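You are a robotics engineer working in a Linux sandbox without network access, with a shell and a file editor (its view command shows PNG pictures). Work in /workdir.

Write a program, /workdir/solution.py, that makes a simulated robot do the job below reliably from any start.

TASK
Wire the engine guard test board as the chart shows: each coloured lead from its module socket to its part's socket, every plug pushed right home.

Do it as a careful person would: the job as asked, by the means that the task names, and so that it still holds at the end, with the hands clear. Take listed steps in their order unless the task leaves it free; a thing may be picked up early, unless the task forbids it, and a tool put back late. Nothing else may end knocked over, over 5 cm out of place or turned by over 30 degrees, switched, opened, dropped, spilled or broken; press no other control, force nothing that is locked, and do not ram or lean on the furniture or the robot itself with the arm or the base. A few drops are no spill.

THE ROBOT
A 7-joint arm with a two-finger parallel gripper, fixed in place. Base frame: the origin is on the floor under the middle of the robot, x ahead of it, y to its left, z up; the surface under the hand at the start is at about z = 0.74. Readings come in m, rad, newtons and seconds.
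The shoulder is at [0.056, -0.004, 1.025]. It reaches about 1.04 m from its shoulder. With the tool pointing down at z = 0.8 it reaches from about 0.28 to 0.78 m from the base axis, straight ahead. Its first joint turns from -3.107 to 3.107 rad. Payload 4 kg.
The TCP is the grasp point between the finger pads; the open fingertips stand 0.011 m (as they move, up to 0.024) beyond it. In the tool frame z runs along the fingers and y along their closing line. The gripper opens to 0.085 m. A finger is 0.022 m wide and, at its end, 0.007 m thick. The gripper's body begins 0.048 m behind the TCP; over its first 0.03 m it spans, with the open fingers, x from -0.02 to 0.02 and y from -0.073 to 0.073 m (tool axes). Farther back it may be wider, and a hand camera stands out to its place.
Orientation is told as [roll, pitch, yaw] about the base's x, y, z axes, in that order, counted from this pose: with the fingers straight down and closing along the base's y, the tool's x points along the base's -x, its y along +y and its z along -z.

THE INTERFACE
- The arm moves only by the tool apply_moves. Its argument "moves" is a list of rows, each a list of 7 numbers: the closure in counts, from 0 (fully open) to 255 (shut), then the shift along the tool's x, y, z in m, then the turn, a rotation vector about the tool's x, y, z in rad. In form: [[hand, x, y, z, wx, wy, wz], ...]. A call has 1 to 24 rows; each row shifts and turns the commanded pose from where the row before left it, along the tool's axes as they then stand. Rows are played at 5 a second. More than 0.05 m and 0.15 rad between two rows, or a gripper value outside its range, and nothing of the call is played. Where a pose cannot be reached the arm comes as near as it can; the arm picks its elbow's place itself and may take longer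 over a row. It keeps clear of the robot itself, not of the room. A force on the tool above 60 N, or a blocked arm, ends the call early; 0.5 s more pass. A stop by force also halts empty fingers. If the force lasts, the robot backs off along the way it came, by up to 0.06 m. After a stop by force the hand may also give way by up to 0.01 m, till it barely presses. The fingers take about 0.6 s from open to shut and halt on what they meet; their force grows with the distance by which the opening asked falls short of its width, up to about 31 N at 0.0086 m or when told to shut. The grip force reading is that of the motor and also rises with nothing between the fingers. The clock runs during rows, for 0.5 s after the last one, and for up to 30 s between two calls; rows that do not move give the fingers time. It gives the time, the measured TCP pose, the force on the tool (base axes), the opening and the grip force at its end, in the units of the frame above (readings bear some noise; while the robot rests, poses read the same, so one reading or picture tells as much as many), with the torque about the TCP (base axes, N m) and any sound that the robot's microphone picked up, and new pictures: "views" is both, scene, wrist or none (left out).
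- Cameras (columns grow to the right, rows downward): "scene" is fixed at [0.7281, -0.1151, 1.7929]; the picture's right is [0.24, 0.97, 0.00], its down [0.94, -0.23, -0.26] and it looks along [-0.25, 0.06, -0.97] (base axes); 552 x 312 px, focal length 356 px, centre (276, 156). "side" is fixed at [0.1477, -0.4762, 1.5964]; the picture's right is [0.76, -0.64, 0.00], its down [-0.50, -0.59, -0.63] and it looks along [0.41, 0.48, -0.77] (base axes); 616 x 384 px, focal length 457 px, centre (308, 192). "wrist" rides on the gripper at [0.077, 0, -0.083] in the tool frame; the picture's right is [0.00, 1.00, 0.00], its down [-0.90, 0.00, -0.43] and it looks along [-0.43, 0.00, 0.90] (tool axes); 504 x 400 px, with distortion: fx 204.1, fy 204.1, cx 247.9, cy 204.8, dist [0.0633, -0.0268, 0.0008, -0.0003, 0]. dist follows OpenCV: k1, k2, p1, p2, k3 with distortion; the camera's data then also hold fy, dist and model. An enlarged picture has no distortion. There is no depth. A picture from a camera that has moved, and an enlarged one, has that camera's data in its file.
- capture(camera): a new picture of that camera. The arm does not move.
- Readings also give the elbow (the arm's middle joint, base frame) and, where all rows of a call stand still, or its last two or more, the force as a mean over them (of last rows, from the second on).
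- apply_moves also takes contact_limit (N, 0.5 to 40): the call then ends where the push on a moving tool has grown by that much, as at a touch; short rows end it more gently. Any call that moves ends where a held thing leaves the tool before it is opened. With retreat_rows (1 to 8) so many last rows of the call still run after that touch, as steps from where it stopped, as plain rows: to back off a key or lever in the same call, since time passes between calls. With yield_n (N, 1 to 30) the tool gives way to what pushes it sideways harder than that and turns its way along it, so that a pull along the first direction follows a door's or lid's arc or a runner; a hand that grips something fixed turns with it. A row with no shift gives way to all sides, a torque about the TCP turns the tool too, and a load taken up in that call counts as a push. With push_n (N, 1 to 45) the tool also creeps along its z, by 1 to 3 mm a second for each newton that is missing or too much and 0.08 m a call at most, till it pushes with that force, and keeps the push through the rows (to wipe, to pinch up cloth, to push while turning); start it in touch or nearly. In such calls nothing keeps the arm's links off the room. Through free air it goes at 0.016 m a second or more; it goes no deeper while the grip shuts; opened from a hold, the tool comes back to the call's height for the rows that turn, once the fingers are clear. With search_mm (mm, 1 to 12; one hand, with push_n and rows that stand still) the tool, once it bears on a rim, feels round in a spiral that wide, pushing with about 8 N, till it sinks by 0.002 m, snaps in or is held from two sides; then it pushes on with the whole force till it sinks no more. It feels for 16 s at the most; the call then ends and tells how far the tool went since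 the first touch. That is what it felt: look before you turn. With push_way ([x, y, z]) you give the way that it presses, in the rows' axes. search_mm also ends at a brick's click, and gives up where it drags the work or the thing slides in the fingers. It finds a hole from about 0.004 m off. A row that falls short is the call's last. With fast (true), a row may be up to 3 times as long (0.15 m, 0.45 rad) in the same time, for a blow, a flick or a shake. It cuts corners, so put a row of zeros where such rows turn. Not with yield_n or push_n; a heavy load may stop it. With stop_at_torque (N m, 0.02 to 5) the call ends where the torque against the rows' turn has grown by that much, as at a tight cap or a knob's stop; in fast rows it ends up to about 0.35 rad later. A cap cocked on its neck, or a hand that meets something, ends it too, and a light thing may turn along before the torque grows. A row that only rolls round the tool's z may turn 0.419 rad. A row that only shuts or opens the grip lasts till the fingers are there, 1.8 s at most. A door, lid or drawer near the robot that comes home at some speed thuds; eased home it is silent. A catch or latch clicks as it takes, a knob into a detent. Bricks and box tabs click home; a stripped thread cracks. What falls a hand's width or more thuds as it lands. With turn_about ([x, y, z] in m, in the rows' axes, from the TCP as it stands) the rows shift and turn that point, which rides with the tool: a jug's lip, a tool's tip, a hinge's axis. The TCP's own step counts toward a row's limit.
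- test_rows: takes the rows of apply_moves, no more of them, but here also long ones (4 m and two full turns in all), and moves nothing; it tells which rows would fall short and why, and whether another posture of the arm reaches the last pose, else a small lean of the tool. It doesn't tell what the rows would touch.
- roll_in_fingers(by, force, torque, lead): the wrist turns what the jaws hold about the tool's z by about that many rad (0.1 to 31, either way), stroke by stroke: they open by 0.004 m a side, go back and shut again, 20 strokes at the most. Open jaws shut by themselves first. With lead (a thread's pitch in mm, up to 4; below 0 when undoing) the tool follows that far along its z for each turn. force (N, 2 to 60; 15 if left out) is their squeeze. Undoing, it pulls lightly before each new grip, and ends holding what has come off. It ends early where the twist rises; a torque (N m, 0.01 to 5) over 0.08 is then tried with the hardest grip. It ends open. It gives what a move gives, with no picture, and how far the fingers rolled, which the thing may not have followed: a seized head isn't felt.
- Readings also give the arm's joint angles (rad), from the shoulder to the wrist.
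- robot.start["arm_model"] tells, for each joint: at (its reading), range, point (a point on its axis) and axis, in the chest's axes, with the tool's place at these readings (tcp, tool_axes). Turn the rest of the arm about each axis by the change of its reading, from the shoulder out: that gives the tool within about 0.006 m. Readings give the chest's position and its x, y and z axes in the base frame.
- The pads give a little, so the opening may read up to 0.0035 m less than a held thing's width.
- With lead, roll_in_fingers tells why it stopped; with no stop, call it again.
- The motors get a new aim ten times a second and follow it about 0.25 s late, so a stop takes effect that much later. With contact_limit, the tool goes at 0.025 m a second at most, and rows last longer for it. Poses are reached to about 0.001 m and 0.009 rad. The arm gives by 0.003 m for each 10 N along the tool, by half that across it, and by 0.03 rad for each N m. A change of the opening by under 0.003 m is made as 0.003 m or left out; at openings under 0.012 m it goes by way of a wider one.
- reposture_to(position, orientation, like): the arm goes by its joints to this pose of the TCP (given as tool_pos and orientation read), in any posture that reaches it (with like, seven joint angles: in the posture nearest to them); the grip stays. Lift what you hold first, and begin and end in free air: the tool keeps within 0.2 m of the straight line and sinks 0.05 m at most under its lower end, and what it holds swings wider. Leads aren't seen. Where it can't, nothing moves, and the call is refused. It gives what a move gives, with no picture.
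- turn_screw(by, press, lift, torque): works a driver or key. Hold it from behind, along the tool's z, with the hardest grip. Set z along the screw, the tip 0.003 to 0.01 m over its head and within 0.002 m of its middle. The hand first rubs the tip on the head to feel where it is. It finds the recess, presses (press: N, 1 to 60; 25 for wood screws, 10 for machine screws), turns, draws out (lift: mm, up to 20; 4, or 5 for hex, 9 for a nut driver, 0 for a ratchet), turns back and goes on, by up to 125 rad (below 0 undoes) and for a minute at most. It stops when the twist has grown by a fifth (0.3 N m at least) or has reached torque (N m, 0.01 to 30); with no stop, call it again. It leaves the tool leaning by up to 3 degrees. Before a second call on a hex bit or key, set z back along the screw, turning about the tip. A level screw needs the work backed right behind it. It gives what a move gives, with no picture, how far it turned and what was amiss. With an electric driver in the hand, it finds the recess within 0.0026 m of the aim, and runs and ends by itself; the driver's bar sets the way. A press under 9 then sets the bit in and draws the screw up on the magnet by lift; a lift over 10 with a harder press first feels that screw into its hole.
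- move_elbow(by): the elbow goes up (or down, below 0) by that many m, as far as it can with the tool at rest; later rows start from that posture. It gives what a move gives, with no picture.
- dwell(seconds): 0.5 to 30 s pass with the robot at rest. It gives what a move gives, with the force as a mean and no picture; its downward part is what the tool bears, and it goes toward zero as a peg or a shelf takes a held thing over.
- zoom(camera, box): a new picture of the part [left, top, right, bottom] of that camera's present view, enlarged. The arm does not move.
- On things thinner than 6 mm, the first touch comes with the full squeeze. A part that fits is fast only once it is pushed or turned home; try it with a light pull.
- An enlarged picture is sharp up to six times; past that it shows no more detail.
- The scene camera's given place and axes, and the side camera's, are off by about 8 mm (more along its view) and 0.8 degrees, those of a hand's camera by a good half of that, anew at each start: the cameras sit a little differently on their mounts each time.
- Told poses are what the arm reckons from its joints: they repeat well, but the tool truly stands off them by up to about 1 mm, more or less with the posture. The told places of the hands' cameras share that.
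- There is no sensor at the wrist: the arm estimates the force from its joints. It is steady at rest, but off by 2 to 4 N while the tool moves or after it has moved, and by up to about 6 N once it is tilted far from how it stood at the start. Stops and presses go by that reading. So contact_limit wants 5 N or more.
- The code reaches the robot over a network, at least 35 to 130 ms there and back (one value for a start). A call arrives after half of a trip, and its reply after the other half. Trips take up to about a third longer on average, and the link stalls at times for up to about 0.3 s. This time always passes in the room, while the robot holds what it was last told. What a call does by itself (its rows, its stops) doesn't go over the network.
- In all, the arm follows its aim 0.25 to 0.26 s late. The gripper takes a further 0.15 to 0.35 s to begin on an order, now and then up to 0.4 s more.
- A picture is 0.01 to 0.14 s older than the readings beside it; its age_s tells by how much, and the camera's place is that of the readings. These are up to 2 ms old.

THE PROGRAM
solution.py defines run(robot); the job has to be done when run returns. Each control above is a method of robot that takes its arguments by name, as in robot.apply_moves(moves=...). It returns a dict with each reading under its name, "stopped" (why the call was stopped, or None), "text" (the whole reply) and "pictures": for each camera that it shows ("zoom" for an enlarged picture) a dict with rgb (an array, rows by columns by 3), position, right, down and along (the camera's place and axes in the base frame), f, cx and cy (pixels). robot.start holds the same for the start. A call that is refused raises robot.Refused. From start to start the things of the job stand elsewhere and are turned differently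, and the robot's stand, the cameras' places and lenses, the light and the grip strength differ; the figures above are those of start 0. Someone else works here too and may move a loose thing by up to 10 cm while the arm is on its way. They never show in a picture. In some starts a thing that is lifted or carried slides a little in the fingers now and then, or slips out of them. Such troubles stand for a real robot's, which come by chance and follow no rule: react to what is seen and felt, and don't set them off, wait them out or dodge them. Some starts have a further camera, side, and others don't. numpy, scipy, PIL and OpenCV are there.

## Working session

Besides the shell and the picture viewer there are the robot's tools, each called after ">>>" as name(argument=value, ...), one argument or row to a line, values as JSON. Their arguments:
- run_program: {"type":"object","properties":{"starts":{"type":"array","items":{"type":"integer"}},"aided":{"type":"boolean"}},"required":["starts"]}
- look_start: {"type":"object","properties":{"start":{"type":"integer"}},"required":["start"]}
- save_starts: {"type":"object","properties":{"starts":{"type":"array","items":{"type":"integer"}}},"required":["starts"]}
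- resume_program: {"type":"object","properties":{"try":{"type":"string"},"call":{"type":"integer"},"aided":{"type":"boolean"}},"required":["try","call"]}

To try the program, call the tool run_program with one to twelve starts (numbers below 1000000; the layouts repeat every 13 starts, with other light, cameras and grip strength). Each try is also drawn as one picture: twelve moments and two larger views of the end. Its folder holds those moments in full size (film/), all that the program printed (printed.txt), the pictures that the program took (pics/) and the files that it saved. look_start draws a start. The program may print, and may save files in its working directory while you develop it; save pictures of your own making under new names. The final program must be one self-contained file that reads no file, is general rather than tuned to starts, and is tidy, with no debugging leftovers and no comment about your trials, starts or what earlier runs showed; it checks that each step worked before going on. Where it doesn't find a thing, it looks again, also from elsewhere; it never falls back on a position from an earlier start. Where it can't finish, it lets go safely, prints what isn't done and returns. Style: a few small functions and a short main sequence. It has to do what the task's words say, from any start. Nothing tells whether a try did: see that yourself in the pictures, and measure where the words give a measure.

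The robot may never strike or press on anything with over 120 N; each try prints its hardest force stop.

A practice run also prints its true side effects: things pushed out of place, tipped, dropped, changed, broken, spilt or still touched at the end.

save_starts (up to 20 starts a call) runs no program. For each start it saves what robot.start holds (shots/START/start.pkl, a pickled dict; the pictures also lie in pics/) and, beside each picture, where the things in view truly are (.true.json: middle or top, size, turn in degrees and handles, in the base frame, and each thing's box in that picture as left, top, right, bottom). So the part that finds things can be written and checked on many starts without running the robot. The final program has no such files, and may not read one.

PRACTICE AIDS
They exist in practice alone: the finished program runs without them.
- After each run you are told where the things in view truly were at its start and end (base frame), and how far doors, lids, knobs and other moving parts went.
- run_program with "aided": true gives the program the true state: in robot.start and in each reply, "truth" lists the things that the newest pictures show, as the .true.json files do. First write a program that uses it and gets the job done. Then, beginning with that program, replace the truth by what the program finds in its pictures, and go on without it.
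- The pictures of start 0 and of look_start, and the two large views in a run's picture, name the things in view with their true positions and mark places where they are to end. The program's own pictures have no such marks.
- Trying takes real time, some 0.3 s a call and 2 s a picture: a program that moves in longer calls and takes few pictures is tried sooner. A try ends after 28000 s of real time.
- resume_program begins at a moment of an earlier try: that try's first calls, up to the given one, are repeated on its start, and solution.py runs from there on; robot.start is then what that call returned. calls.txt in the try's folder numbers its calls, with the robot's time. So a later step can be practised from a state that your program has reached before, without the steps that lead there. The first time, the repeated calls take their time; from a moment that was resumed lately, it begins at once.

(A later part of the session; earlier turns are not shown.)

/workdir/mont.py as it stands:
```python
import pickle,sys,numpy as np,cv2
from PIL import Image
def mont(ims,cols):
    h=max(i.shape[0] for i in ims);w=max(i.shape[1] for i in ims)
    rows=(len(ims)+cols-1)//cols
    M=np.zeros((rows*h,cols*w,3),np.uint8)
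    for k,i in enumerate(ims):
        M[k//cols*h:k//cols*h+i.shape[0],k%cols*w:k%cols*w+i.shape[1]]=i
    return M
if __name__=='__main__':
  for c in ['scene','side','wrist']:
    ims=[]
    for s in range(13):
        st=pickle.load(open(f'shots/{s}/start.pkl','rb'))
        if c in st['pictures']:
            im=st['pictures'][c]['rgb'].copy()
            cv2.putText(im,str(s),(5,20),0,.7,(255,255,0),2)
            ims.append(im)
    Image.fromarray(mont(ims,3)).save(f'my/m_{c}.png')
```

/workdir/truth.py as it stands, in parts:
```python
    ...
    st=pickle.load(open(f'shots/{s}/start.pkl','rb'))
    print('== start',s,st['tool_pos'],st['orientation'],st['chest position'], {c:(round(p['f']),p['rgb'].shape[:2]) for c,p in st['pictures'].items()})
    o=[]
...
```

```bash
cd /workdir; cat > solution.py <<'E'
import numpy as np, pickle, time
from scipy.spatial.transform import Rotation as Rot
R0=np.diag([-1.,1.,-1.])
def pose(r):
    return np.array(r['tool_pos']), Rot.from_euler('xyz',r['orientation']).as_matrix()@R0
def run(robot):
    st={'r':robot.start}
    def go(p,R,hand=0):
        p0,Ra=pose(st['r'])
        w=Rot.from_matrix(Ra.T@R).as_rotvec()
        n=int(max(1,np.ceil(np.linalg.norm(p-p0)/.04),np.ceil(np.linalg.norm(w)/.14)))
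        rows=[]
        for i in range(n):
            Ri=Ra@Rot.from_rotvec(w*i/n).as_matrix()
            rows.append([hand,*(Ri.T@(p-p0)/n),*(w/n)])
        rows=[[float(x) for x in r] for r in rows]
        for i in range(0,n,24):
            t=time.time()
            st['r']=robot.apply_moves(moves=rows[i:i+24])
            print(n,round(time.time()-t,2),st['r']['text'].replace('\n',' ; '))
    def shot(box=None):
        t=time.time()
        r=robot.zoom(camera='wrist',box=box) if box else robot.capture(camera='wrist')
        for k,p in r['pictures'].items(): print(k,round(time.time()-t,2),{a:(b if a!='rgb' else b.shape) for a,b in p.items()})
        print(r['text'][:300])
    go(np.array([.6,-.06,.95]),R0)
    shot()
    shot([122,50,374,250])
    shot([0,100,168,300])
    go(np.array([.6,-.27,.87]),R0)
    shot()
    shot([185,150,311,250])
    go(np.array([.63,.15,.87]),R0)
    shot()
    shot([185,150,311,250])
    go(np.array([.36,.15,.85]),R0)
    shot()
    shot([220,120,346,220])
    go(np.array([.36,.15,.85]),R0,255)
    shot()
E
```

```text
(no output)
```

>>> run_program(
  starts=[0],
  aided=true,
)

```text
start 0: the program ran to its end; ended at 12 s after 15 calls; force stops 0; side effects: none; picture: runs/002_start0/film.png
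truly, at the start (base frame, m): green test lead middle [0.416, 0.11, 0.745]; green test plug middle [0.324, 0.171, 0.747], turned 17.0 degrees; green test plug middle [0.407, 0.061, 0.746], turned -127.0 degrees; black test lead middle [0.642, 0.21, 0.761]; black test plug middle [0.589, 0.177, 0.77], turned 90.0 degrees; black test plug middle [0.632, 0.145, 0.748], turned -84.0 degrees; blue test lead middle [0.694, 0.256, 0.752]; blue test plug middle [0.673, 0.177, 0.77], turned 90.0 degrees; blue test plug middle [0.715, 0.177, 0.77], turned 90.0 degrees; yellow test lead middle [0.526, -0.376, 0.752]; yellow test plug middle [0.505, -0.297, 0.77], turned -90.0 degrees; yellow test plug middle [0.547, -0.297, 0.77], turned -90.0 degrees; red test lead middle [0.597, -0.317, 0.765]; red test plug middle [0.589, -0.268, 0.769], turned 75.0 degrees; red test plug middle [0.631, -0.297, 0.77], turned -90.0 degrees; white test lead middle [0.715, -0.365, 0.751]
truly, at the end (base frame, m): green test lead middle [0.416, 0.11, 0.745]; green test plug middle [0.324, 0.171, 0.747], turned 17.0 degrees; green test plug middle [0.407, 0.061, 0.746], turned -127.0 degrees; black test lead middle [0.642, 0.21, 0.761]; black test plug middle [0.589, 0.177, 0.77], turned 90.0 degrees; black test plug middle [0.632, 0.145, 0.748], turned -84.0 degrees; blue test lead middle [0.694, 0.256, 0.752]; blue test plug middle [0.673, 0.177, 0.77], turned 90.0 degrees; blue test plug middle [0.715, 0.177, 0.77], turned 90.0 degrees; yellow test lead middle [0.526, -0.376, 0.752]; yellow test plug middle [0.505, -0.297, 0.77], turned -90.0 degrees; yellow test plug middle [0.547, -0.297, 0.77], turned -90.0 degrees; red test lead middle [0.597, -0.317, 0.765]; red test plug middle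 [0.589, -0.268, 0.769], turned 75.0 degrees; red test plug middle [0.631, -0.297, 0.77], turned -90.0 degrees; white test lead middle [0.715, -0.365, 0.751]
along': array([ 0.4272, -0.0058, -0.9041]), 'f': 204.1, 'cx': 247.9, 'cy': 204.8, 'fy': 204.1, 'dist': array([ 0.0633, -0.0268,  0.0008, -0.0003,  0.    ]), 'model': 'radial', 'age_s': 0.024, 'rgb': (400, 504, 3)}
taken
zoom 0.51 {'position': array([0.5524, 0.1511, 0.9517]), 'right': array([-0.0027,  1.    , -0.0066]), 'down': array([0.9042, 0.0053, 0.4271]), 'along': array([ 0.4271, -0.0048, -0.9041]), 'f': 810.3, 'cx': 251.4, 'cy': 216.6, 'age_s': 0.037, 'rgb': (396, 504, 3)}
3.97 times; it has an f, cx and cy of its own
7 1.9 clock: 9.5 ; tool_pos: [0.3601, 0.1491, 0.8495] ; orientation: [0.002, -0.005, 0.007] ; force: [-1.4, 0.3, -0.4] ; wrist_torque: [0.0, -0.32, 0.0] ; gripper_width: 0.0852 ; finger_force: 0.1 ; joint angles: [-0.363, 0.759, -1.25, 2.133, 0.925, 0.96, 1.724] ; elbow: [0.3229, -0.11, 1.3341] ; joints allow a turn about the tool's z of: [6.283, -1.571] ; chest position: [0.0001, -0.0001, 1.0247] ; chest axes: [[1.0, 0.0, 0.0], [0.0, 1.0, 0.0], [0.0, 0.0, 1.0]]
wrist 0.7 {'position': array([0.2833, 0.1487, 0.9323]), 'right': array([-0.0072,  1.    ,  0.001 ]), 'down': array([0.9006, 0.0061, 0.4346]), 'along': array([ 0.4346,  0.004 , -0.9006]), 'f': 204.1, 'cx': 247.9, 'cy': 204.8, 'fy': 204.1, 'dist': array([ 0.0633, -0.0268,  0.0008, -0.0003,  0.    ]), 'model': 'radial', 'age_s': 0.027, 'rgb': (400, 504, 3)}
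taken
zoom 0.49 {'position': array([0.2834, 0.1487, 0.9324]), 'right': array([-0.007 ,  1.    ,  0.0011]), 'down': array([0.9009, 0.0058, 0.4341]), 'along': array([ 0.4341,  0.004 , -0.9009]), 'f': 814.6, 'cx': 114.2, 'cy': 335.1, 'age_s': 0.028, 'rgb': (396, 504, 3)}
3.99 times; it has an f, cx and cy of its own
1 1.75 clock: 11.7 ; tool_pos: [0.36, 0.1502, 0.8497] ; orientation: [0.004, 0.0, -0.003] ; force: [-1.5, -0.5, -0.1] ; wrist_torque: [0.15, -0.33, -0.05] ; gripper_width: 0.0 ; finger_force: 25.2 ; joint angles: [-0.361, 0.761, -1.248, 2.126, 0.918, 0.963, 1.723] ; elbow: [0.324, -0.11, 1.3339] ; joints allow a turn about the tool's z of: [6.283, -1.745] ; chest position: [0.0001, -0.0001, 1.0247] ; chest axes: [[1.0, 0.0, 0.0], [0.0, 1.0, 0.0], [0.0, 0.0, 1.0]]
wrist 0.78 {'position': array([0.2837, 0.1503, 0.9329]), 'right': array([0.0031, 1.    , 0.0028]), 'down': array([ 0.9031, -0.0041,  0.4295]), 'along': array([ 0.4295,  0.0011, -0.9031]), 'f': 204.1, 'cx': 247.9, 'cy': 204.8, 'fy': 204.1, 'dist': array([ 0.0633, -0.0268,  0.0008, -0.0003,  0.    ]), 'model': 'radial', 'age_s': 0.024, 'rgb': (400, 504, 3)}
taken
```

```bash
cd /workdir; ls runs/002_start0 runs/002_start0/pics; cat runs/002_start0/calls.txt | cut -c1-150; grep clock runs/002_start0/printed.txt | cut -c1-120; python3 -c "
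from mont import *
import glob
fs=sorted(glob.glob('runs/002_start0/pics/*.png'));print(fs)
ims=[np.array(Image.open(f).convert('RGB')) for f in fs if 'scene' not in f and 'side' not in f]
Image.fromarray(mont(ims[-10:],3)).save('my/a.png')
"
```

```text
runs/002_start0:
calls.txt
film
film.png
pics
printed.txt
solution.py

runs/002_start0/pics:
000_scene.json
000_scene.png
000_side.json
000_side.png
000_wrist.json
000_wrist.png
002_wrist.json
002_wrist.png
003_zoom.json
003_zoom.png
004_zoom.json
004_zoom.png
006_wrist.json
006_wrist.png
007_zoom.json
007_zoom.png
010_wrist.json
010_wrist.png
011_zoom.json
011_zoom.png
013_wrist.json
013_wrist.png
014_zoom.json
014_zoom.png
016_wrist.json
016_wrist.png
1 2.1 s apply_moves
2 2.2 s capture
3 2.3 s zoom
4 2.4 s zoom
5 4.1 s apply_moves
6 4.2 s capture
7 4.3 s zoom
8 7.2 s apply_moves
9 7.3 s capture
10 7.3 s zoom
11 9.5 s apply_moves
12 9.6 s capture
13 9.7 s zoom
14 11.7 s apply_moves
15 11.7 s capture
7 1.49 clock: 2.1 ; tool_pos: [0.6, -0.0602, 0.9495] ; orientation: [0.002, 0.0, -0.002] ; force: [-0.7, 0.9, -0.6] ; wr
6 1.37 clock: 4.1 ; tool_pos: [0.6005, -0.2699, 0.8706] ; orientation: [0.002, 0.002, 0.0] ; force: [-0.5, 1.0, -0.7] ; 
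11 2.39 clock: 7.2 ; tool_pos: [0.6288, 0.1499, 0.868] ; orientation: [-0.008, 0.003, 0.0] ; force: [-0.8, 0.1, -1.0] ; 
7 1.9 clock: 9.5 ; tool_pos: [0.3601, 0.1491, 0.8495] ; orientation: [0.002, -0.005, 0.007] ; force: [-1.4, 0.3, -0.4] ;
1 1.75 clock: 11.7 ; tool_pos: [0.36, 0.1502, 0.8497] ; orientation: [0.004, 0.0, -0.003] ; force: [-1.5, -0.5, -0.1] ; 
['runs/002_start0/pics/000_scene.png', 'runs/002_start0/pics/000_side.png', 'runs/002_start0/pics/000_wrist.png', 'runs/002_start0/pics/002_wrist.png', 'runs/002_start0/pics/003_zoom.png', 'runs/002_start0/pics/004_zoom.png', 'runs/002_start0/pics/006_wrist.png', 'runs/002_start0/pics/007_zoom.png', 'runs/002_start0/pics/010_wrist.png', 'runs/002_start0/pics/011_zoom.png', 'runs/002_start0/pics/013_wrist.png', 'runs/002_start0/pics/014_zoom.png', 'runs/002_start0/pics/016_wrist.png']
```

View /workdir/my/a.png

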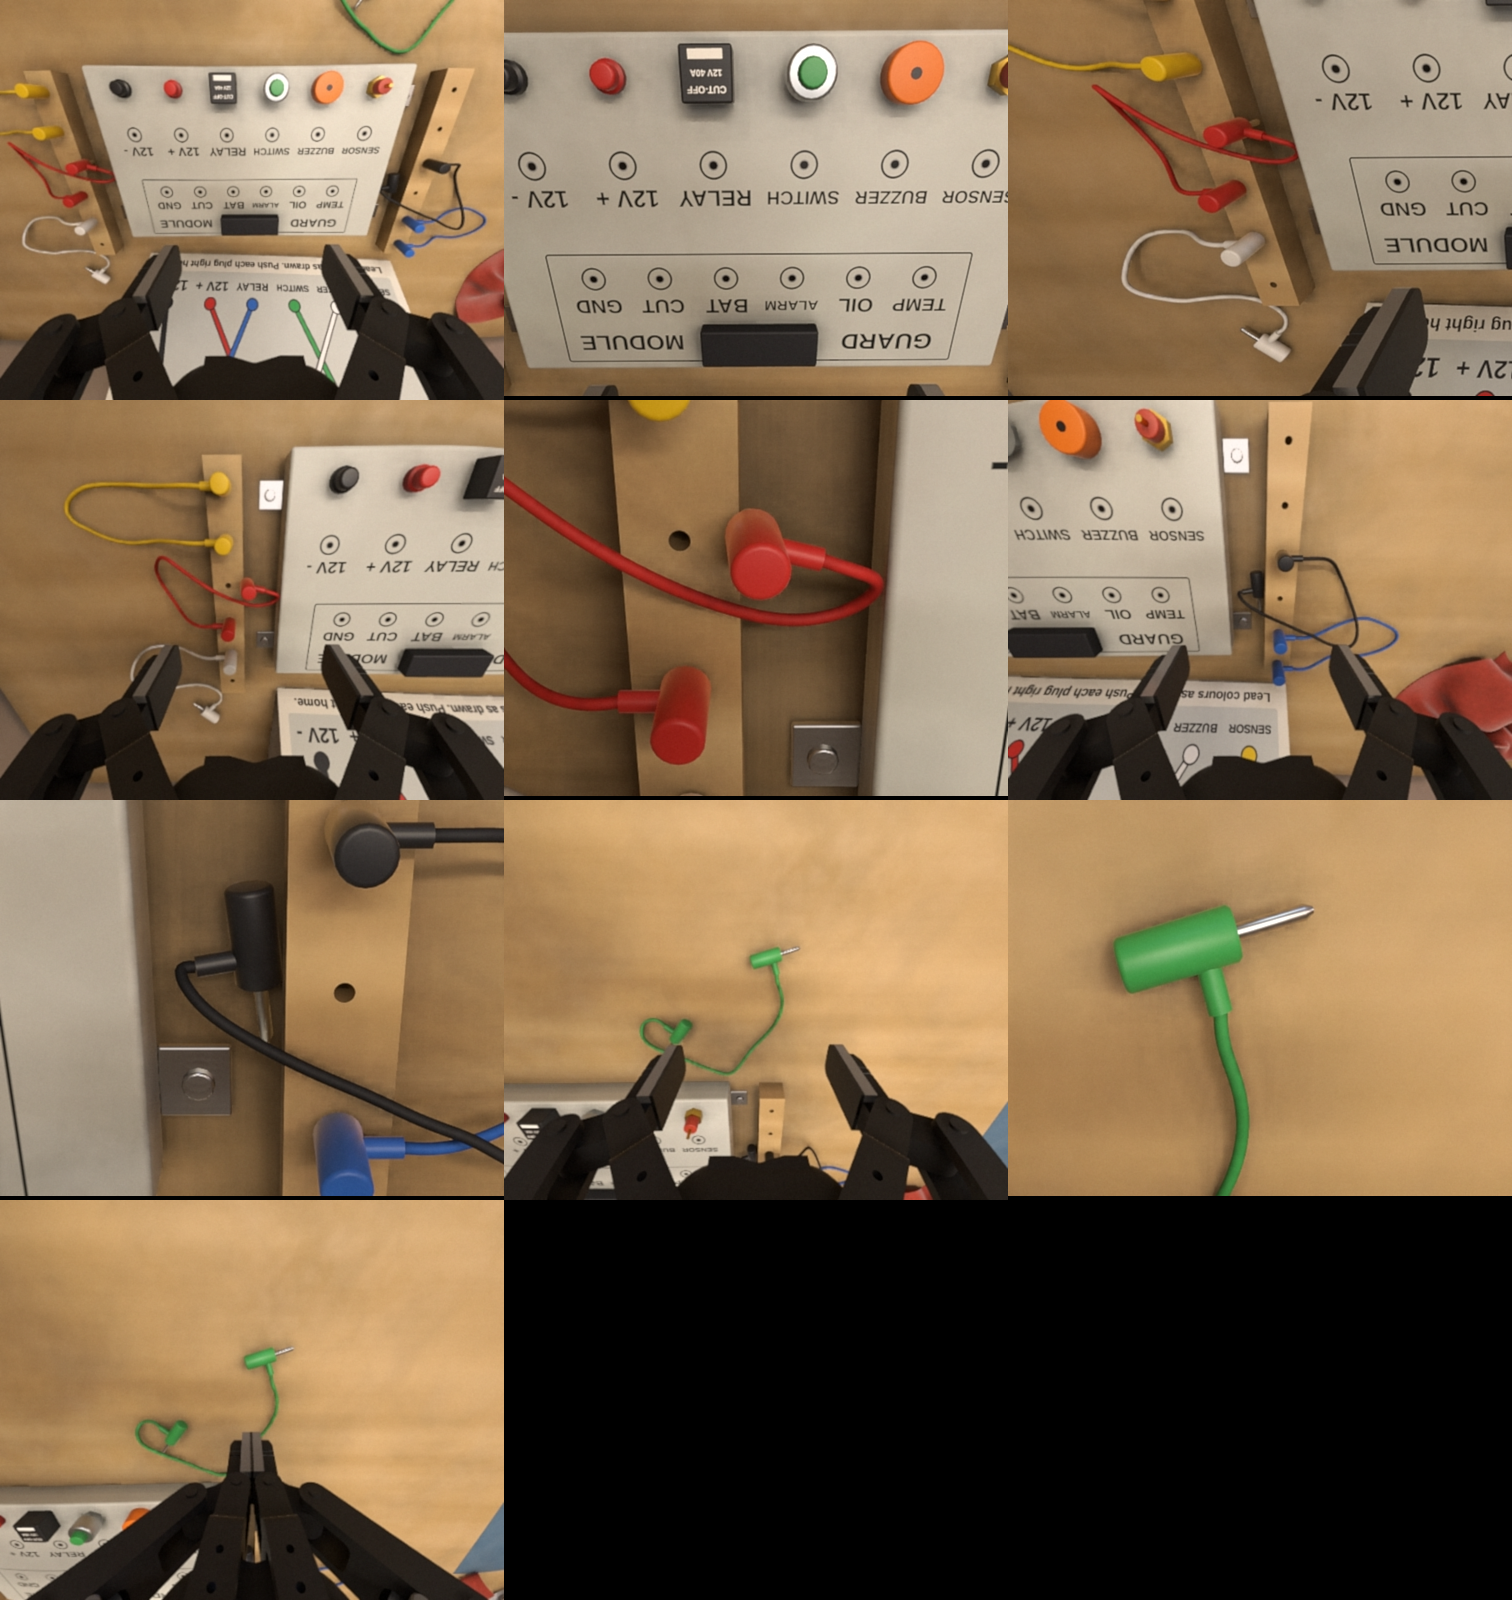

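```bash
cd /workdir; cat > solution.py <<'E'
import numpy as np, pickle, time
from scipy.spatial.transform import Rotation as Rot
R0=np.diag([-1.,1.,-1.])
def pose(r):
    return np.array(r['tool_pos']), Rot.from_euler('xyz',r['orientation']).as_matrix()@R0
def ori(yaw=0,pitch=0):
    return Rot.from_euler('yz',[pitch,yaw],degrees=True).as_matrix()@R0
def run(robot):
    st={'r':robot.start}; D=[]
    def go(p,R,hand=0):
        p=np.array(p)
        p0,Ra=pose(st['r'])
        w=Rot.from_matrix(Ra.T@R).as_rotvec()
        n=int(max(1,np.ceil(np.linalg.norm(p-p0)/.04),np.ceil(np.linalg.norm(w)/.14)))
        rows=[]
        for i in range(n):
            Ri=Ra@Rot.from_rotvec(w*i/n).as_matrix()
            rows.append([hand,*(Ri.T@(p-p0)/n),*(w/n)])
        rows+=[[hand,0,0,0,0,0,0]]*3
        rows=[[float(x) for x in r] for r in rows]
        for i in range(0,len(rows),24):
            st['r']=robot.apply_moves(moves=rows[i:i+24])
        print(p,st['r']['tool_pos'],st['r']['orientation'],st['r']['gripper_width'],st['r']['stopped'])
    def shot(box=None,cam='wrist',tag=''):
        r=robot.zoom(camera=cam,box=box) if box else robot.capture(camera=cam)
        for k,p in r['pictures'].items(): D.append(dict(p,cam=cam,tag=tag,box=box,reading={a:b for a,b in st['r'].items() if a!='pictures'}))
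    def at(X,mm,cam='wrist',tag=''):
        c=robot.capture(camera=cam)['pictures'][cam]
        d=np.array(X)-c['position'];z=d@c['along']
        u=c['cx']+c['f']*(d@c['right'])/z;v=c['cy']+c['f']*(d@c['down'])/z
        h=c['f']*mm/z/2
        H,W=c['rgb'].shape[:2]
        shot([int(max(0,u-h)),int(max(0,v-h*.79)),int(min(W,u+h)),int(min(H,v+h*.79))],cam,tag)
    def aim(X,yaw,pitch,d):
        R=ori(yaw,pitch); X=np.array(X)
        return X-R@(np.array([.077,0,-.083])+d*np.array([-.3,0,.954])),R
    B=np.array([.61,-.06,.775])
    for yaw,pitch,d,off in [(0,0,.25,0),(60,0,.25,.05),(-60,0,.25,-.05),(0,17,.3,0),(0,-25,.25,0),(90,10,.25,0),(-90,10,.25,0)]:
        go(*aim(B+[0,off,0],yaw,pitch,d))
        shot(tag='raw'); at(B+[0,off,0],.34,tag='board')
    go(*aim(B,0,0,.25))
    go([.55,-.06,1.0],ori(0,-35)); shot(tag='chart'); at([.84,-.06,.87],.5,tag='chart')
    go([.45,-.06,1.1],ori(0,-65)); shot(tag='room')
    go([.45,-.06,1.1],ori(-50,-50)); shot(tag='room')
    go([.4,0.0,.95],ori(0,0))
    for hand in (0,170,215):
        go([.4,0.0,.95],ori(0,0),hand)
        at([.38,0,1.02],.33,'scene','hand')
    go([.4,0.0,.95],ori(90,0),170)
    at([.38,0,1.02],.33,'scene','hand')
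    pickle.dump(D,open('data.pkl','wb'))
E
```

```text
(no output)
```

>>> run_program(
  starts=[7,11],
)

```text
start 7: the program ran to its end; ended at 43 s after 50 calls; force stops 0; side effects: none; picture: runs/003_start7/film.png
truly, at the start (base frame, m): green test lead middle [0.473, 0.246, 0.749]; green test plug middle [0.445, 0.189, 0.748], turned 174.0 degrees; green test plug middle [0.547, 0.177, 0.77], turned 90.0 degrees; black test lead middle [0.61, 0.256, 0.752]; black test plug middle [0.589, 0.177, 0.77], turned 90.0 degrees; black test plug middle [0.631, 0.177, 0.77], turned 90.0 degrees; blue test lead middle [0.71, 0.205, 0.755]; blue test plug middle [0.679, 0.135, 0.75], turned -124.0 degrees; blue test plug middle [0.775, 0.222, 0.746], turned 42.0 degrees; yellow test lead middle [0.543, -0.329, 0.758]; yellow test plug middle [0.505, -0.297, 0.77], turned -93.0 degrees; yellow test plug middle [0.535, -0.258, 0.749], turned 130.0 degrees; red test lead middle [0.611, -0.376, 0.752]; red test plug middle [0.589, -0.297, 0.77], turned -87.0 degrees; red test plug middle [0.631, -0.297, 0.77], turned -90.0 degrees; white test lead middle [0.714, -0.374, 0.75]
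truly, at the end (base frame, m): green test lead middle [0.473, 0.246, 0.749]; green test plug middle [0.445, 0.189, 0.748], turned 174.0 degrees; green test plug middle [0.547, 0.177, 0.77], turned 90.0 degrees; black test lead middle [0.61, 0.256, 0.752]; black test plug middle [0.589, 0.177, 0.77], turned 90.0 degrees; black test plug middle [0.631, 0.177, 0.77], turned 90.0 degrees; blue test lead middle [0.71, 0.205, 0.755]; blue test plug middle [0.679, 0.135, 0.75], turned -124.0 degrees; blue test plug middle [0.775, 0.222, 0.746], turned 42.0 degrees; yellow test lead middle [0.543, -0.329, 0.758]; yellow test plug middle [0.505, -0.297, 0.77], turned -93.0 degrees; yellow test plug middle [0.535, -0.258, 0.749], turned 130.0 degrees; red test lead middle [0.611, -0.376, 0.752]; red test plug middle [0.589, -0.297, 0.77], turned -87.0 degrees; red test plug middle [0.631, -0.297, 0.77], turned -90.0 degrees; white test lead middle [0.714, -0.374, 0.75]
[ 0.612  -0.06    0.9305] [0.6122, -0.0603, 0.9299] [0.0, 0.0, 0.0] 0.0852 None
[ 0.611      -0.00826795  0.9305    ] [0.6111, -0.0254, 0.9308] [0.002, -0.005, 0.693] 0.0852 None
[ 0.611      -0.11173205  0.9305    ] [0.6112, -0.1117, 0.9314] [-0.007, -0.003, -1.042] 0.0852 None
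[ 0.65697797 -0.06        0.97312196] [0.6538, -0.0612, 0.9715] [-0.005, 0.279, -0.039] 0.0852 None
[ 0.54609548 -0.06        0.9167761 ] [0.5466, -0.0598, 0.9171] [0.005, -0.431, -0.002] 0.0852 None
[ 0.61       -0.03102809  0.92779031] [0.5793, -0.0448, 0.9225] [-0.133, -0.112, 0.838] 0.0852 None
[ 0.61       -0.08897191  0.92779031] [0.6107, -0.0899, 0.9279] [-0.005, 0.173, -1.565] 0.0852 None
[ 0.612  -0.06    0.9305] [0.6117, -0.0597, 0.9302] [0.004, -0.002, 0.0] 0.0852 None
[ 0.55 -0.06  1.  ] [0.5502, -0.0592, 1.0002] [-0.002, -0.611, -0.002] 0.0852 None
[ 0.45 -0.06  1.1 ] [0.4502, -0.0595, 1.1] [-0.009, -1.133, 0.007] 0.0852 None
[ 0.45 -0.06  1.1 ] [0.4501, -0.0601, 1.1003] [0.007, -0.871, -0.873] 0.0852 None
[0.4  0.   0.95] [0.4001, -0.0006, 0.9494] [0.0, 0.005, 0.0] 0.0852 None
[0.4  0.   0.95] [0.3996, 0.0002, 0.9501] [-0.004, -0.007, 0.0] 0.0852 None
[0.4  0.   0.95] [0.4002, 0.0001, 0.9498] [0.001, 0.005, 0.0] 0.0288 None
[0.4  0.   0.95] [0.4001, 0.0, 0.9498] [0.005, -0.002, 0.0] 0.0137 None
[0.4  0.   0.95] [0.3991, 0.0006, 0.95] [0.0, 0.002, 1.365] 0.0288 None

start 11: the program ran to its end; ended at 48 s after 51 calls; force stops 0; side effects: none; picture: runs/003_start11/film.png
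truly, at the start (base frame, m): green test lead middle [0.441, 0.118, 0.756]; green test plug middle [0.381, 0.117, 0.747], turned 77.0 degrees; green test plug middle [0.402, 0.014, 0.747], turned 44.0 degrees; black test lead middle [0.644, 0.201, 0.763]; black test plug middle [0.589, 0.177, 0.77], turned 90.0 degrees; black test plug middle [0.641, 0.145, 0.747], turned -90.0 degrees; blue test lead middle [0.67, 0.278, 0.749]; blue test plug middle [0.673, 0.178, 0.77], turned 90.0 degrees; blue test plug middle [0.755, 0.257, 0.747], turned 124.0 degrees; yellow test lead middle [0.526, -0.376, 0.752]; yellow test plug middle [0.505, -0.297, 0.77], turned -90.0 degrees; yellow test plug middle [0.547, -0.297, 0.77], turned -90.0 degrees; red test lead middle [0.61, -0.376, 0.751]; red test plug middle [0.589, -0.297, 0.77], turned -90.0 degrees; red test plug middle [0.631, -0.297, 0.77], turned -91.0 degrees; white test lead middle [0.644, -0.295, 0.768]
truly, at the end (base frame, m): green test lead middle [0.441, 0.118, 0.756]; green test plug middle [0.381, 0.117, 0.747], turned 77.0 degrees; green test plug middle [0.402, 0.014, 0.747], turned 44.0 degrees; black test lead middle [0.644, 0.201, 0.763]; black test plug middle [0.589, 0.177, 0.77], turned 90.0 degrees; black test plug middle [0.641, 0.145, 0.747], turned -90.0 degrees; blue test lead middle [0.67, 0.278, 0.749]; blue test plug middle [0.673, 0.178, 0.77], turned 90.0 degrees; blue test plug middle [0.755, 0.257, 0.747], turned 124.0 degrees; yellow test lead middle [0.526, -0.376, 0.752]; yellow test plug middle [0.505, -0.297, 0.77], turned -90.0 degrees; yellow test plug middle [0.547, -0.297, 0.77], turned -90.0 degrees; red test lead middle [0.61, -0.376, 0.751]; red test plug middle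 [0.589, -0.297, 0.77], turned -90.0 degrees; red test plug middle [0.631, -0.297, 0.77], turned -91.0 degrees; white test lead middle [0.644, -0.295, 0.768]
[ 0.612  -0.06    0.9305] [0.6119, -0.0601, 0.9306] [0.0, 0.0, 0.002] 0.085 None
[ 0.611      -0.00826795  0.9305    ] [0.6112, -0.0087, 0.9306] [0.002, 0.002, 1.044] 0.085 None
[ 0.611      -0.11173205  0.9305    ] [0.6107, -0.1034, 0.9305] [0.002, -0.004, -0.899] 0.085 None
[ 0.65697797 -0.06        0.97312196] [0.6552, -0.063, 0.9724] [-0.007, 0.286, -0.045] 0.085 None
[ 0.54609548 -0.06        0.9167761 ] [0.5459, -0.0595, 0.9155] [0.005, -0.436, -0.002] 0.085 None
[ 0.61       -0.03102809  0.92779031] [0.61, -0.0304, 0.9276] [0.0, 0.182, 1.571] 0.085 None
[ 0.61       -0.08897191  0.92779031] [0.6102, -0.0892, 0.9276] [0.003, 0.183, -1.571] 0.085 None
[ 0.612  -0.06    0.9305] [0.612, -0.0604, 0.9302] [-0.002, 0.007, 0.002] 0.085 None
[ 0.55 -0.06  1.  ] [0.5499, -0.0594, 1.0002] [-0.002, -0.618, -0.004] 0.085 None
[ 0.45 -0.06  1.1 ] [0.4496, -0.0603, 1.101] [-0.002, -1.133, 0.005] 0.085 None
[ 0.45 -0.06  1.1 ] [0.4503, -0.0623, 1.0994] [0.054, -1.084, -0.199] 0.085 None
[0.4  0.   0.95] [0.3999, 0.0004, 0.9508] [0.0, 0.002, -0.002] 0.085 None
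[0.4  0.   0.95] [0.3999, 0.0001, 0.9499] [0.0, 0.002, -0.002] 0.085 None
[0.4  0.   0.95] [0.4001, -0.0004, 0.95] [-0.002, 0.002, 0.004] 0.0289 None
[0.4  0.   0.95] [0.4001, -0.0004, 0.95] [0.003, -0.007, 0.004] 0.0137 None
[0.4  0.   0.95] [0.3991, 0.0004, 0.9493] [-0.002, 0.0, 1.37] 0.0289 None
```

```bash
cd /workdir; ls runs runs/*start7
```

```text
runs:
002_start0
003_start11
003_start7

runs/003_start7:
calls.txt
data.pkl
film
film.png
pics
printed.txt
solution.py
```

```bash
cd /workdir; python3 -c "
from mont import *
D=pickle.load(open('runs/003_start7/data.pkl','rb'))
for d in D:
    if d['tag'] in('raw',): print(d['reading']['joint angles'], d['reading']['text'].split('\n')[-6:-2] if 0 else [l for l in d['reading']['text'].split('\n') if not any(l.startswith(k) for k in ['clock','tool_pos','orient','force','wrist_t','grip','finger','joint angles','elbow','chest'])])
ims=[d['rgb'] for d in D if d['tag'] in('chart','room','hand')]
Image.fromarray(mont(ims,3)).save('my/a.png')
"
```

```text
[-0.518, 0.827, -0.852, 1.248, 0.609, 1.323, 2.833] ['mean force: [1.41, -0.29, 0.65]', "joints allow a turn about the tool's z of: [6.283, -0.349]"]
[-0.522, 1.429, -2.032, 1.262, 1.571, 2.047, 3.06] ['out of reach, approached as far as the arm can: row 6 (row 6: joint 6, 7 at its end (1 is at the shoulder); short by 0.004 m and 0.087 rad)', "joints allow a turn about the tool's z of: [6.109, 0.0]"]
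[-0.721, 1.145, -1.51, 1.203, 1.154, 1.676, 1.609] ['mean force: [1.06, 1.1, -0.56]', "joints allow a turn about the tool's z of: [5.934, -1.396]"]
[-0.195, 1.141, -0.805, 0.326, 0.712, 2.044, 3.054] ['out of reach, approached as far as the arm can: row 8 (row 8: joint 6, 7 at its end (1 is at the shoulder); short by 0.003 m and 0.035 rad)', "joints allow a turn about the tool's z of: [6.283, 0.0]"]
[-0.984, 0.689, -1.237, 1.991, 1.145, 0.716, 2.278] ['mean force: [1.01, 0.99, -1.76]', "joints allow a turn about the tool's z of: [6.283, -0.873]"]
[-0.702, 1.422, -2.005, 1.604, 1.546, 1.897, 3.054] ['out of reach, approached as far as the arm can: row 7 (row 7: joint 7 at its end (1 is at the shoulder); short by 0.004 m and 0.087 rad)', "joints allow a turn about the tool's z of: [6.283, 0.0]"]
[-0.764, 1.187, -1.548, 1.182, 1.045, 1.625, 1.126] ['mean force: [1.02, -0.48, 0.09]', "joints allow a turn about the tool's z of: [5.236, -1.92]"]
```

View /workdir/my/a.png

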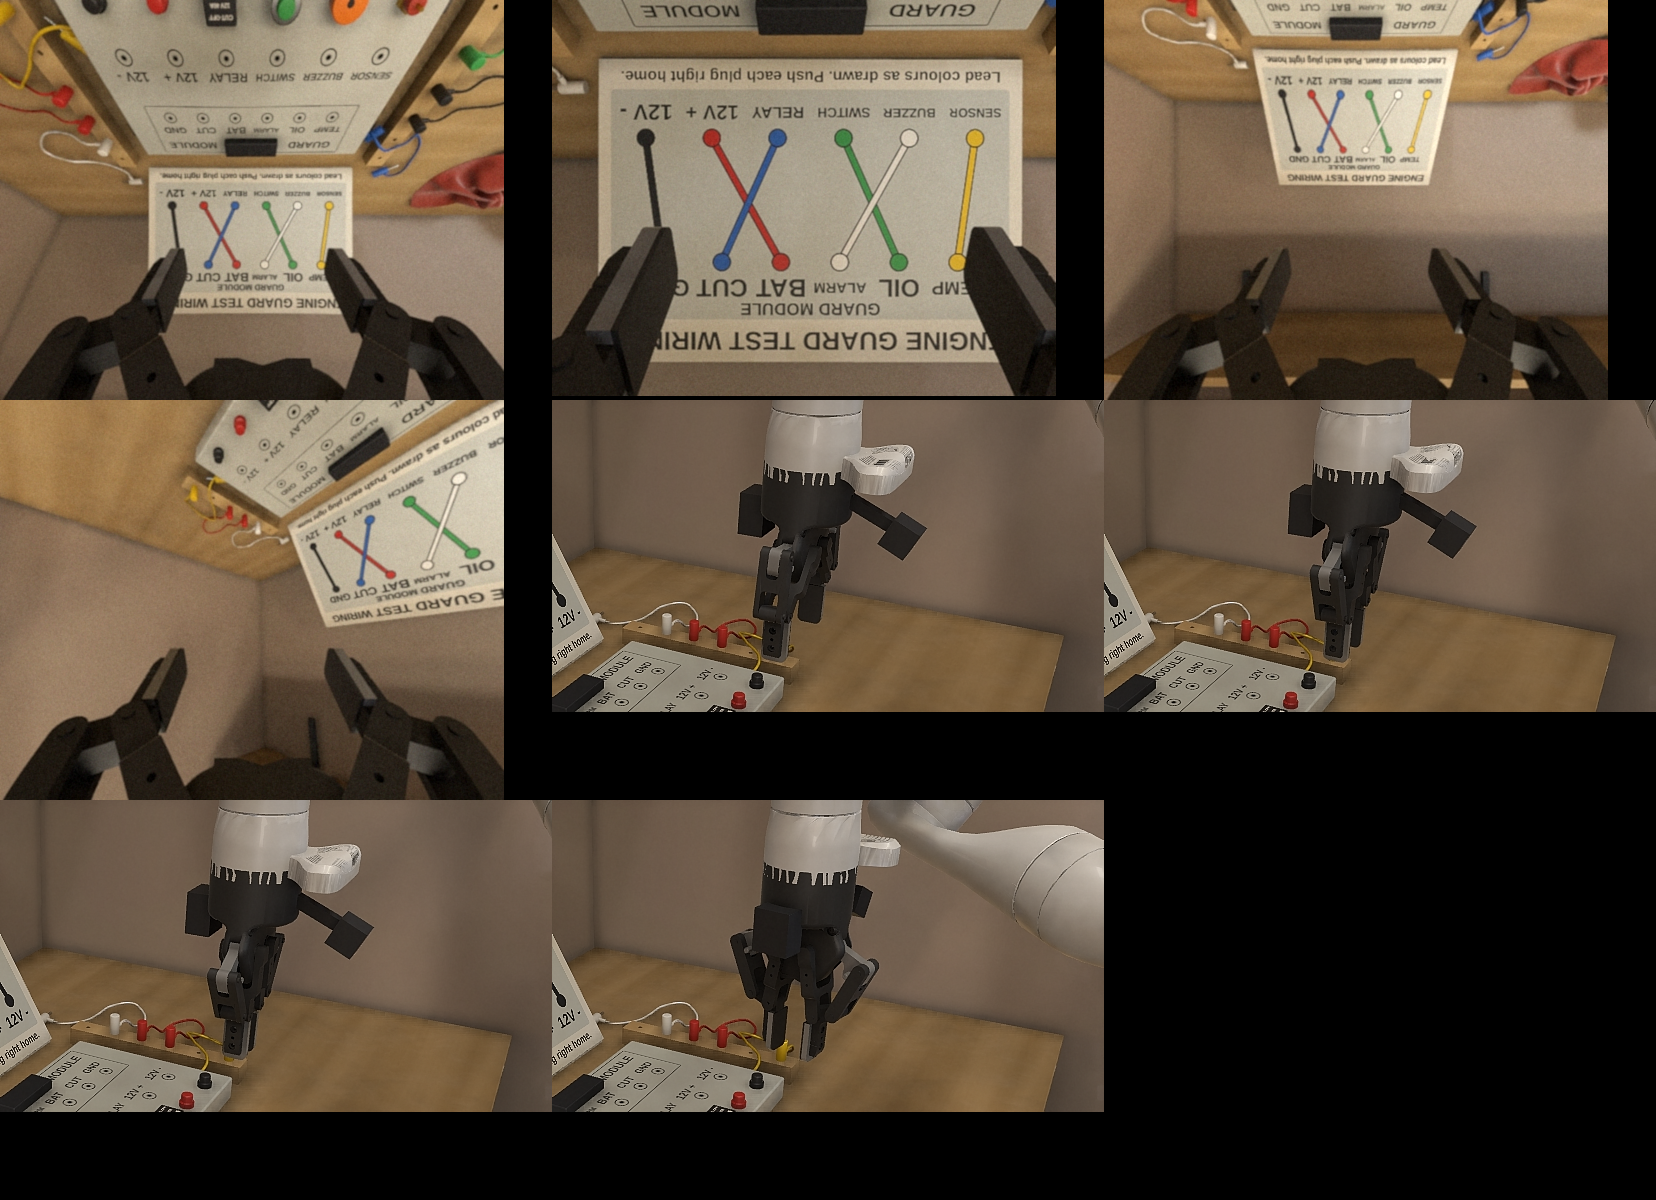

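```bash
cd /workdir; cat > meas.py <<'E'
import pickle,numpy as np,cv2
from PIL import Image
from scipy.spatial.transform import Rotation as Rot
from scipy.optimize import least_squares
def camR(d): 
    R=np.c_[d['right'],d['down'],d['along']]; u,_,v=np.linalg.svd(R); return u@v
def proj(d,X,c=np.zeros(6)):
    R=camR(d); p=d['position']+R@c[:3]; R=R@Rot.from_rotvec(c[3:]).as_matrix()
    q=(np.asarray(X)-p)@R; x=q[...,0]/q[...,2]; y=q[...,1]/q[...,2]
    if 'dist' in d:
        k1,k2,p1,p2,k3=d['dist']; r=x*x+y*y; g=1+k1*r+k2*r*r
        x,y=x*g+2*p1*x*y+p2*(r+2*x*x),y*g+p1*(r+2*y*y)+2*p2*x*y
    return np.stack([d['cx']+d['f']*x,d['cy']+d.get('fy',d['f'])*y],-1)
def rect(d,ctr,half,res,c=np.zeros(6),off=.5):
    u=np.arange(-half[0],half[0],res);v=np.arange(-half[1],half[1],res)
    U,V=np.meshgrid(u,v,indexing='ij')
    X=np.stack([ctr[0]-U,ctr[1]-V,np.full_like(U,ctr[2])],-1)
    px=(proj(d,X,c)-off).astype(np.float32)
    return cv2.remap(d['rgb'],px[...,0],px[...,1],cv2.INTER_CUBIC),X
if __name__=='__main__':
  for s in (7,11):
    D=[d for d in pickle.load(open(f'runs/003_start{s}/data.pkl','rb')) if d['tag']=='board']
    S0=np.array([[.64,-.06+v,.775] for v in (np.arange(6)-2.5)*.042]+[[.575,-.06+v,.775] for v in (np.arange(6)-2.5)*.052])
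    res=.0004
    g=np.arange(-25,26)*res; rr=np.hypot(*np.meshgrid(g,g))
    T=(1-np.clip((.0022-rr)/res+.5,0,1)-np.clip((.0005-abs(rr-.007))/res+.5,0,1)).astype(np.float32); T=cv2.GaussianBlur(T,(0,0),1)
    obs=[]
    for k,d in enumerate(D):
        im,X=rect(d,[.61,-.06,.775],(.13,.2),res)
        m=cv2.matchTemplate(im.mean(2).astype(np.float32),T,cv2.TM_CCOEFF_NORMED)
        pk=np.argwhere((m==cv2.dilate(m,np.ones((31,31))))&(m>.6))
        for i,j in pk:
            if min(i,j)<1 or i>=m.shape[0]-1 or j>=m.shape[1]-1: continue
            di=(m[i+1,j]-m[i-1,j])/(2*(2*m[i,j]-m[i+1,j]-m[i-1,j]));dj=(m[i,j+1]-m[i,j-1])/(2*(2*m[i,j]-m[i,j+1]-m[i,j-1]))
            P=X[i+25,j+25]-[di*res,dj*res,0]
            e=np.linalg.norm(S0-P,axis=1)
            if e.min()<.018: obs.append((k,e.argmin(),proj(d,P)))
    def f(x): return np.concatenate([proj(D[k],x[6:].reshape(-1,3)[i],x[:6])-p for k,i,p in obs])
    r=least_squares(f,np.r_[np.zeros(6),S0.ravel()],loss='soft_l1')
    print(s,len(obs),np.round(r.x[:6]*1000,2),np.std(r.fun)); print(np.round(r.x[6:].reshape(-1,3)*1000,2).tolist())
    for k in range(len(D)): print(k,sum(o[0]==k for o in obs),np.round(r.fun.reshape(-1,2)[[o[0]==k for o in obs]].mean(0),2),end=' | ')
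    np.save(f'my/cal{s}.npy',r.x)
E
python3 meas.py
```

```text
7 92 [  93.54   57.86  -61.64  137.96 -260.35 -116.77] 11.055281312997282
[[648.62, -214.84, 787.14], [644.61, -150.1, 783.95], [640.0, -85.29, 781.5], [637.5, -25.97, 775.78], [633.97, 29.39, 774.07], [628.62, 80.33, 774.47], [564.37, -247.76, 813.26], [548.23, -170.98, 789.49], [547.58, -90.15, 790.58], [537.81, -38.21, 764.12], [537.96, 30.72, 767.09], [600.22, 58.06, 788.34]]
0 9 [-2.74 -0.17] | 1 37 [-3.03  2.3 ] | 2 8 [-5.11  8.35] | 3 11 [6.68 1.76] | 4 6 [1.01 0.08] | 5 15 [8.59 2.13] | 6 6 [ 1.47 -7.27] | 11 5 [ 2.65 -0.8  -3.74 -0.15 -0.07  2.03] 4.887193283523347e-08
[[627.15, -166.38, 774.7], [627.43, -120.81, 773.13], [640.0, -81.0, 775.0], [640.0, -39.0, 775.0], [623.27, 2.04, 772.85], [623.31, 47.55, 774.61], [575.0, -190.0, 775.0], [584.56, -142.73, 776.29], [575.0, -86.0, 775.0], [575.0, -34.0, 775.0], [575.0, 18.0, 775.0], [575.0, 70.0, 775.0]]
0 0 [nan nan] | 1 1 [-0. -0.] | 2 0 [nan nan] | 3 0 [nan nan] | 4 0 [nan nan] | 5 2 [0. 0.] | 6 2 [-0.  0.] | /workdir/meas.py:34: RuntimeWarning: invalid value encountered in scalar divide
  di=(m[i+1,j]-m[i-1,j])/(2*(2*m[i,j]-m[i+1,j]-m[i-1,j]));dj=(m[i,j+1]-m[i,j-1])/(2*(2*m[i,j]-m[i,j+1]-m[i,j-1]))
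/workdir/meas.py:41: RuntimeWarning: Mean of empty slice.
  for k in range(len(D)): print(k,sum(o[0]==k for o in obs),np.round(r.fun.reshape(-1,2)[[o[0]==k for o in obs]].mean(0),2),end=' | ')
numpy/_core/_methods.py:136: RuntimeWarning: invalid value encountered in divide
  ret = um.true_divide(
```

```bash
cd /workdir; python3 -c "
from meas import *
D=[d for d in pickle.load(open('runs/003_start11/data.pkl','rb')) if d['tag']=='board']
im,X=rect(D[0],[.61,-.06,.775],(.13,.2),.0004)
Image.fromarray(im).save('my/a.png')
"
```

```text
(no output)
```

View /workdir/my/a.png

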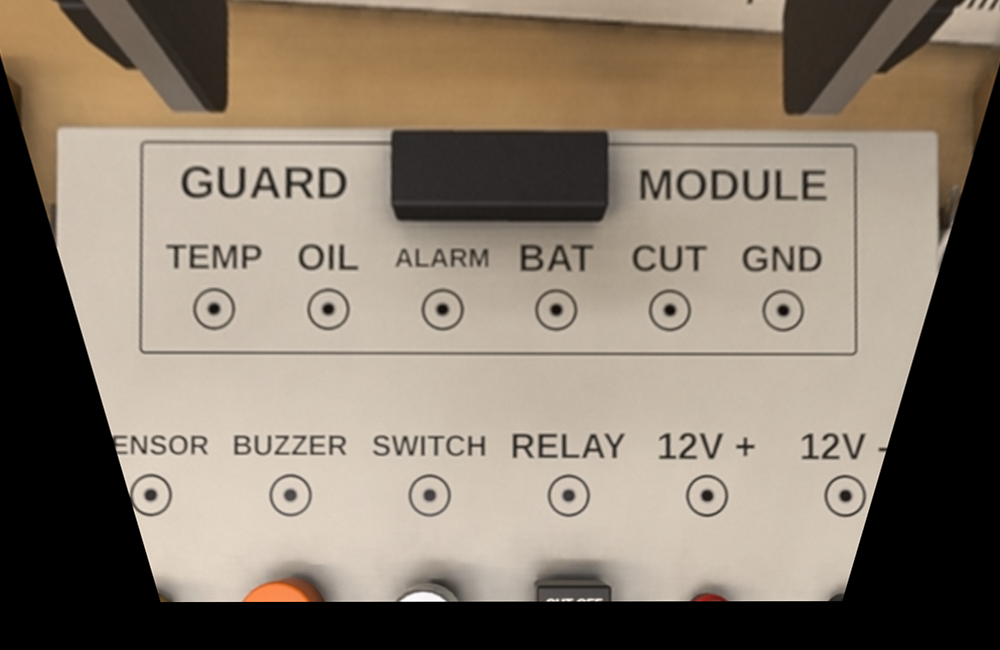

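```bash
cd /workdir; sed -i 's/\[.64,-.06+v,.775\] for v in (np.arange(6)-2.5)\*.042/[.616,-.06+v,.775] for v in (np.arange(6)-2.5)*.046/; s/\[.575,-.06+v,.775\] for v in (np.arange(6)-2.5)\*.052/[.542,-.06+v,.775] for v in (np.arange(6)-2.5)*.056/; s/abs(rr-.007)/abs(rr-.0081)/; s/(m>.6)/(m>.6)\&(cv2.erode(im.min(2),np.ones((51,51)))[25:-25,25:-25]>0)/' meas.py; python3 meas.py 2>&1 | grep -v Warn
```

```text
7 49 [-4.22 -4.12 -7.73  8.04 -2.28 -3.09] 0.11825740629918803
[[625.23, -174.14, 770.64], [625.0, -128.33, 770.48], [624.77, -82.42, 770.46], [624.45, -36.58, 770.39], [624.26, 9.37, 770.2], [623.99, 55.42, 770.08], [550.61, -199.57, 770.83], [550.17, -143.78, 770.44], [549.87, -88.03, 770.29], [549.57, -31.97, 770.36], [549.28, 23.91, 770.31], [549.0, 79.62, 770.42]]
0 6 [ 0.23 -0.04] | 1 6 [0.06 0.08] | 2 5 [ 0.   -0.01] | 3 8 [-0.06  0.02] | 4 7 [-0.09  0.03] | 5 6 [-0.09 -0.1 ] | 6 11 [-0.01 -0.  ] | 11 67 [ 2.09  4.71  4.46 -6.53 -6.16 -4.97] 0.1588413465549629
[[625.41, -174.94, 770.05], [625.28, -128.64, 770.26], [625.22, -82.45, 770.29], [625.17, -36.35, 770.33], [625.12, 9.88, 770.36], [625.06, 55.95, 770.41], [550.12, -200.1, 770.14], [549.97, -143.84, 770.0], [549.93, -87.58, 770.12], [549.84, -31.25, 770.26], [549.8, 24.88, 770.35], [549.69, 81.37, 769.57]]
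0 10 [-0.21  0.13] | 1 7 [0.11 0.18] | 2 8 [ 0.05 -0.24] | 3 12 [-0.1  -0.08] | 4 10 [ 0.19 -0.05] | 5 10 [-0.03 -0.05] | 6 10 [0.05 0.13] | 
```

```bash
cd /workdir; cat > ov.py <<'E'
from meas import *
from mont import mont
import itertools
def box(im,d,c,lo,hi,T=lambda X:X,col=(0,255,255),k=2):
    P=np.array(list(itertools.product(*zip(lo,hi))))
    for i in range(8):
        for j in range(i):
            if bin(i^j).count('1')==1:
                q=proj(d,T(np.linspace(P[i],P[j],8)),c)*k
                cv2.polylines(im,[np.round(q*16-8).astype(np.int32)],False,col,1,cv2.LINE_AA,4)
D=pickle.load(open('runs/003_start11/data.pkl','rb')); c=np.load('my/cal11.npy')[:6]
B=np.array([.61,-.06,.74])
M=[((-.125,-.18,0),(.09,.18,.03)),((.054,-.04,.03),(.082,.04,.046)),((-.126,.22,0),(.126,.244,.025)),((-.126,-.244,0),(.126,-.22,.025))]
for v,r,h in zip((.14,.084,.028,-.028,-.084,-.14),(.01,.015,.012,.014,.009,.009),(.03,.012,.02,.025,.02,.02)): M.append(((-.105-r,v-r,.03),(-.105+r,v+r,.03+h)))
ims=[]
for d in [d for d in D if d['tag']=='raw'][4:7:2]+[d for d in D if d['tag']=='board'][5:7]:
    im=cv2.resize(d['rgb'],None,fx=2,fy=2,interpolation=cv2.INTER_CUBIC)
    for lo,hi in M: box(im,d,c,B+lo,B+hi)
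    ims.append(im[:600 if d['tag']=='raw' else 800])
Image.fromarray(mont(ims,2)).save('my/a.png')
E
python3 ov.py
```

```text
(no output)
```

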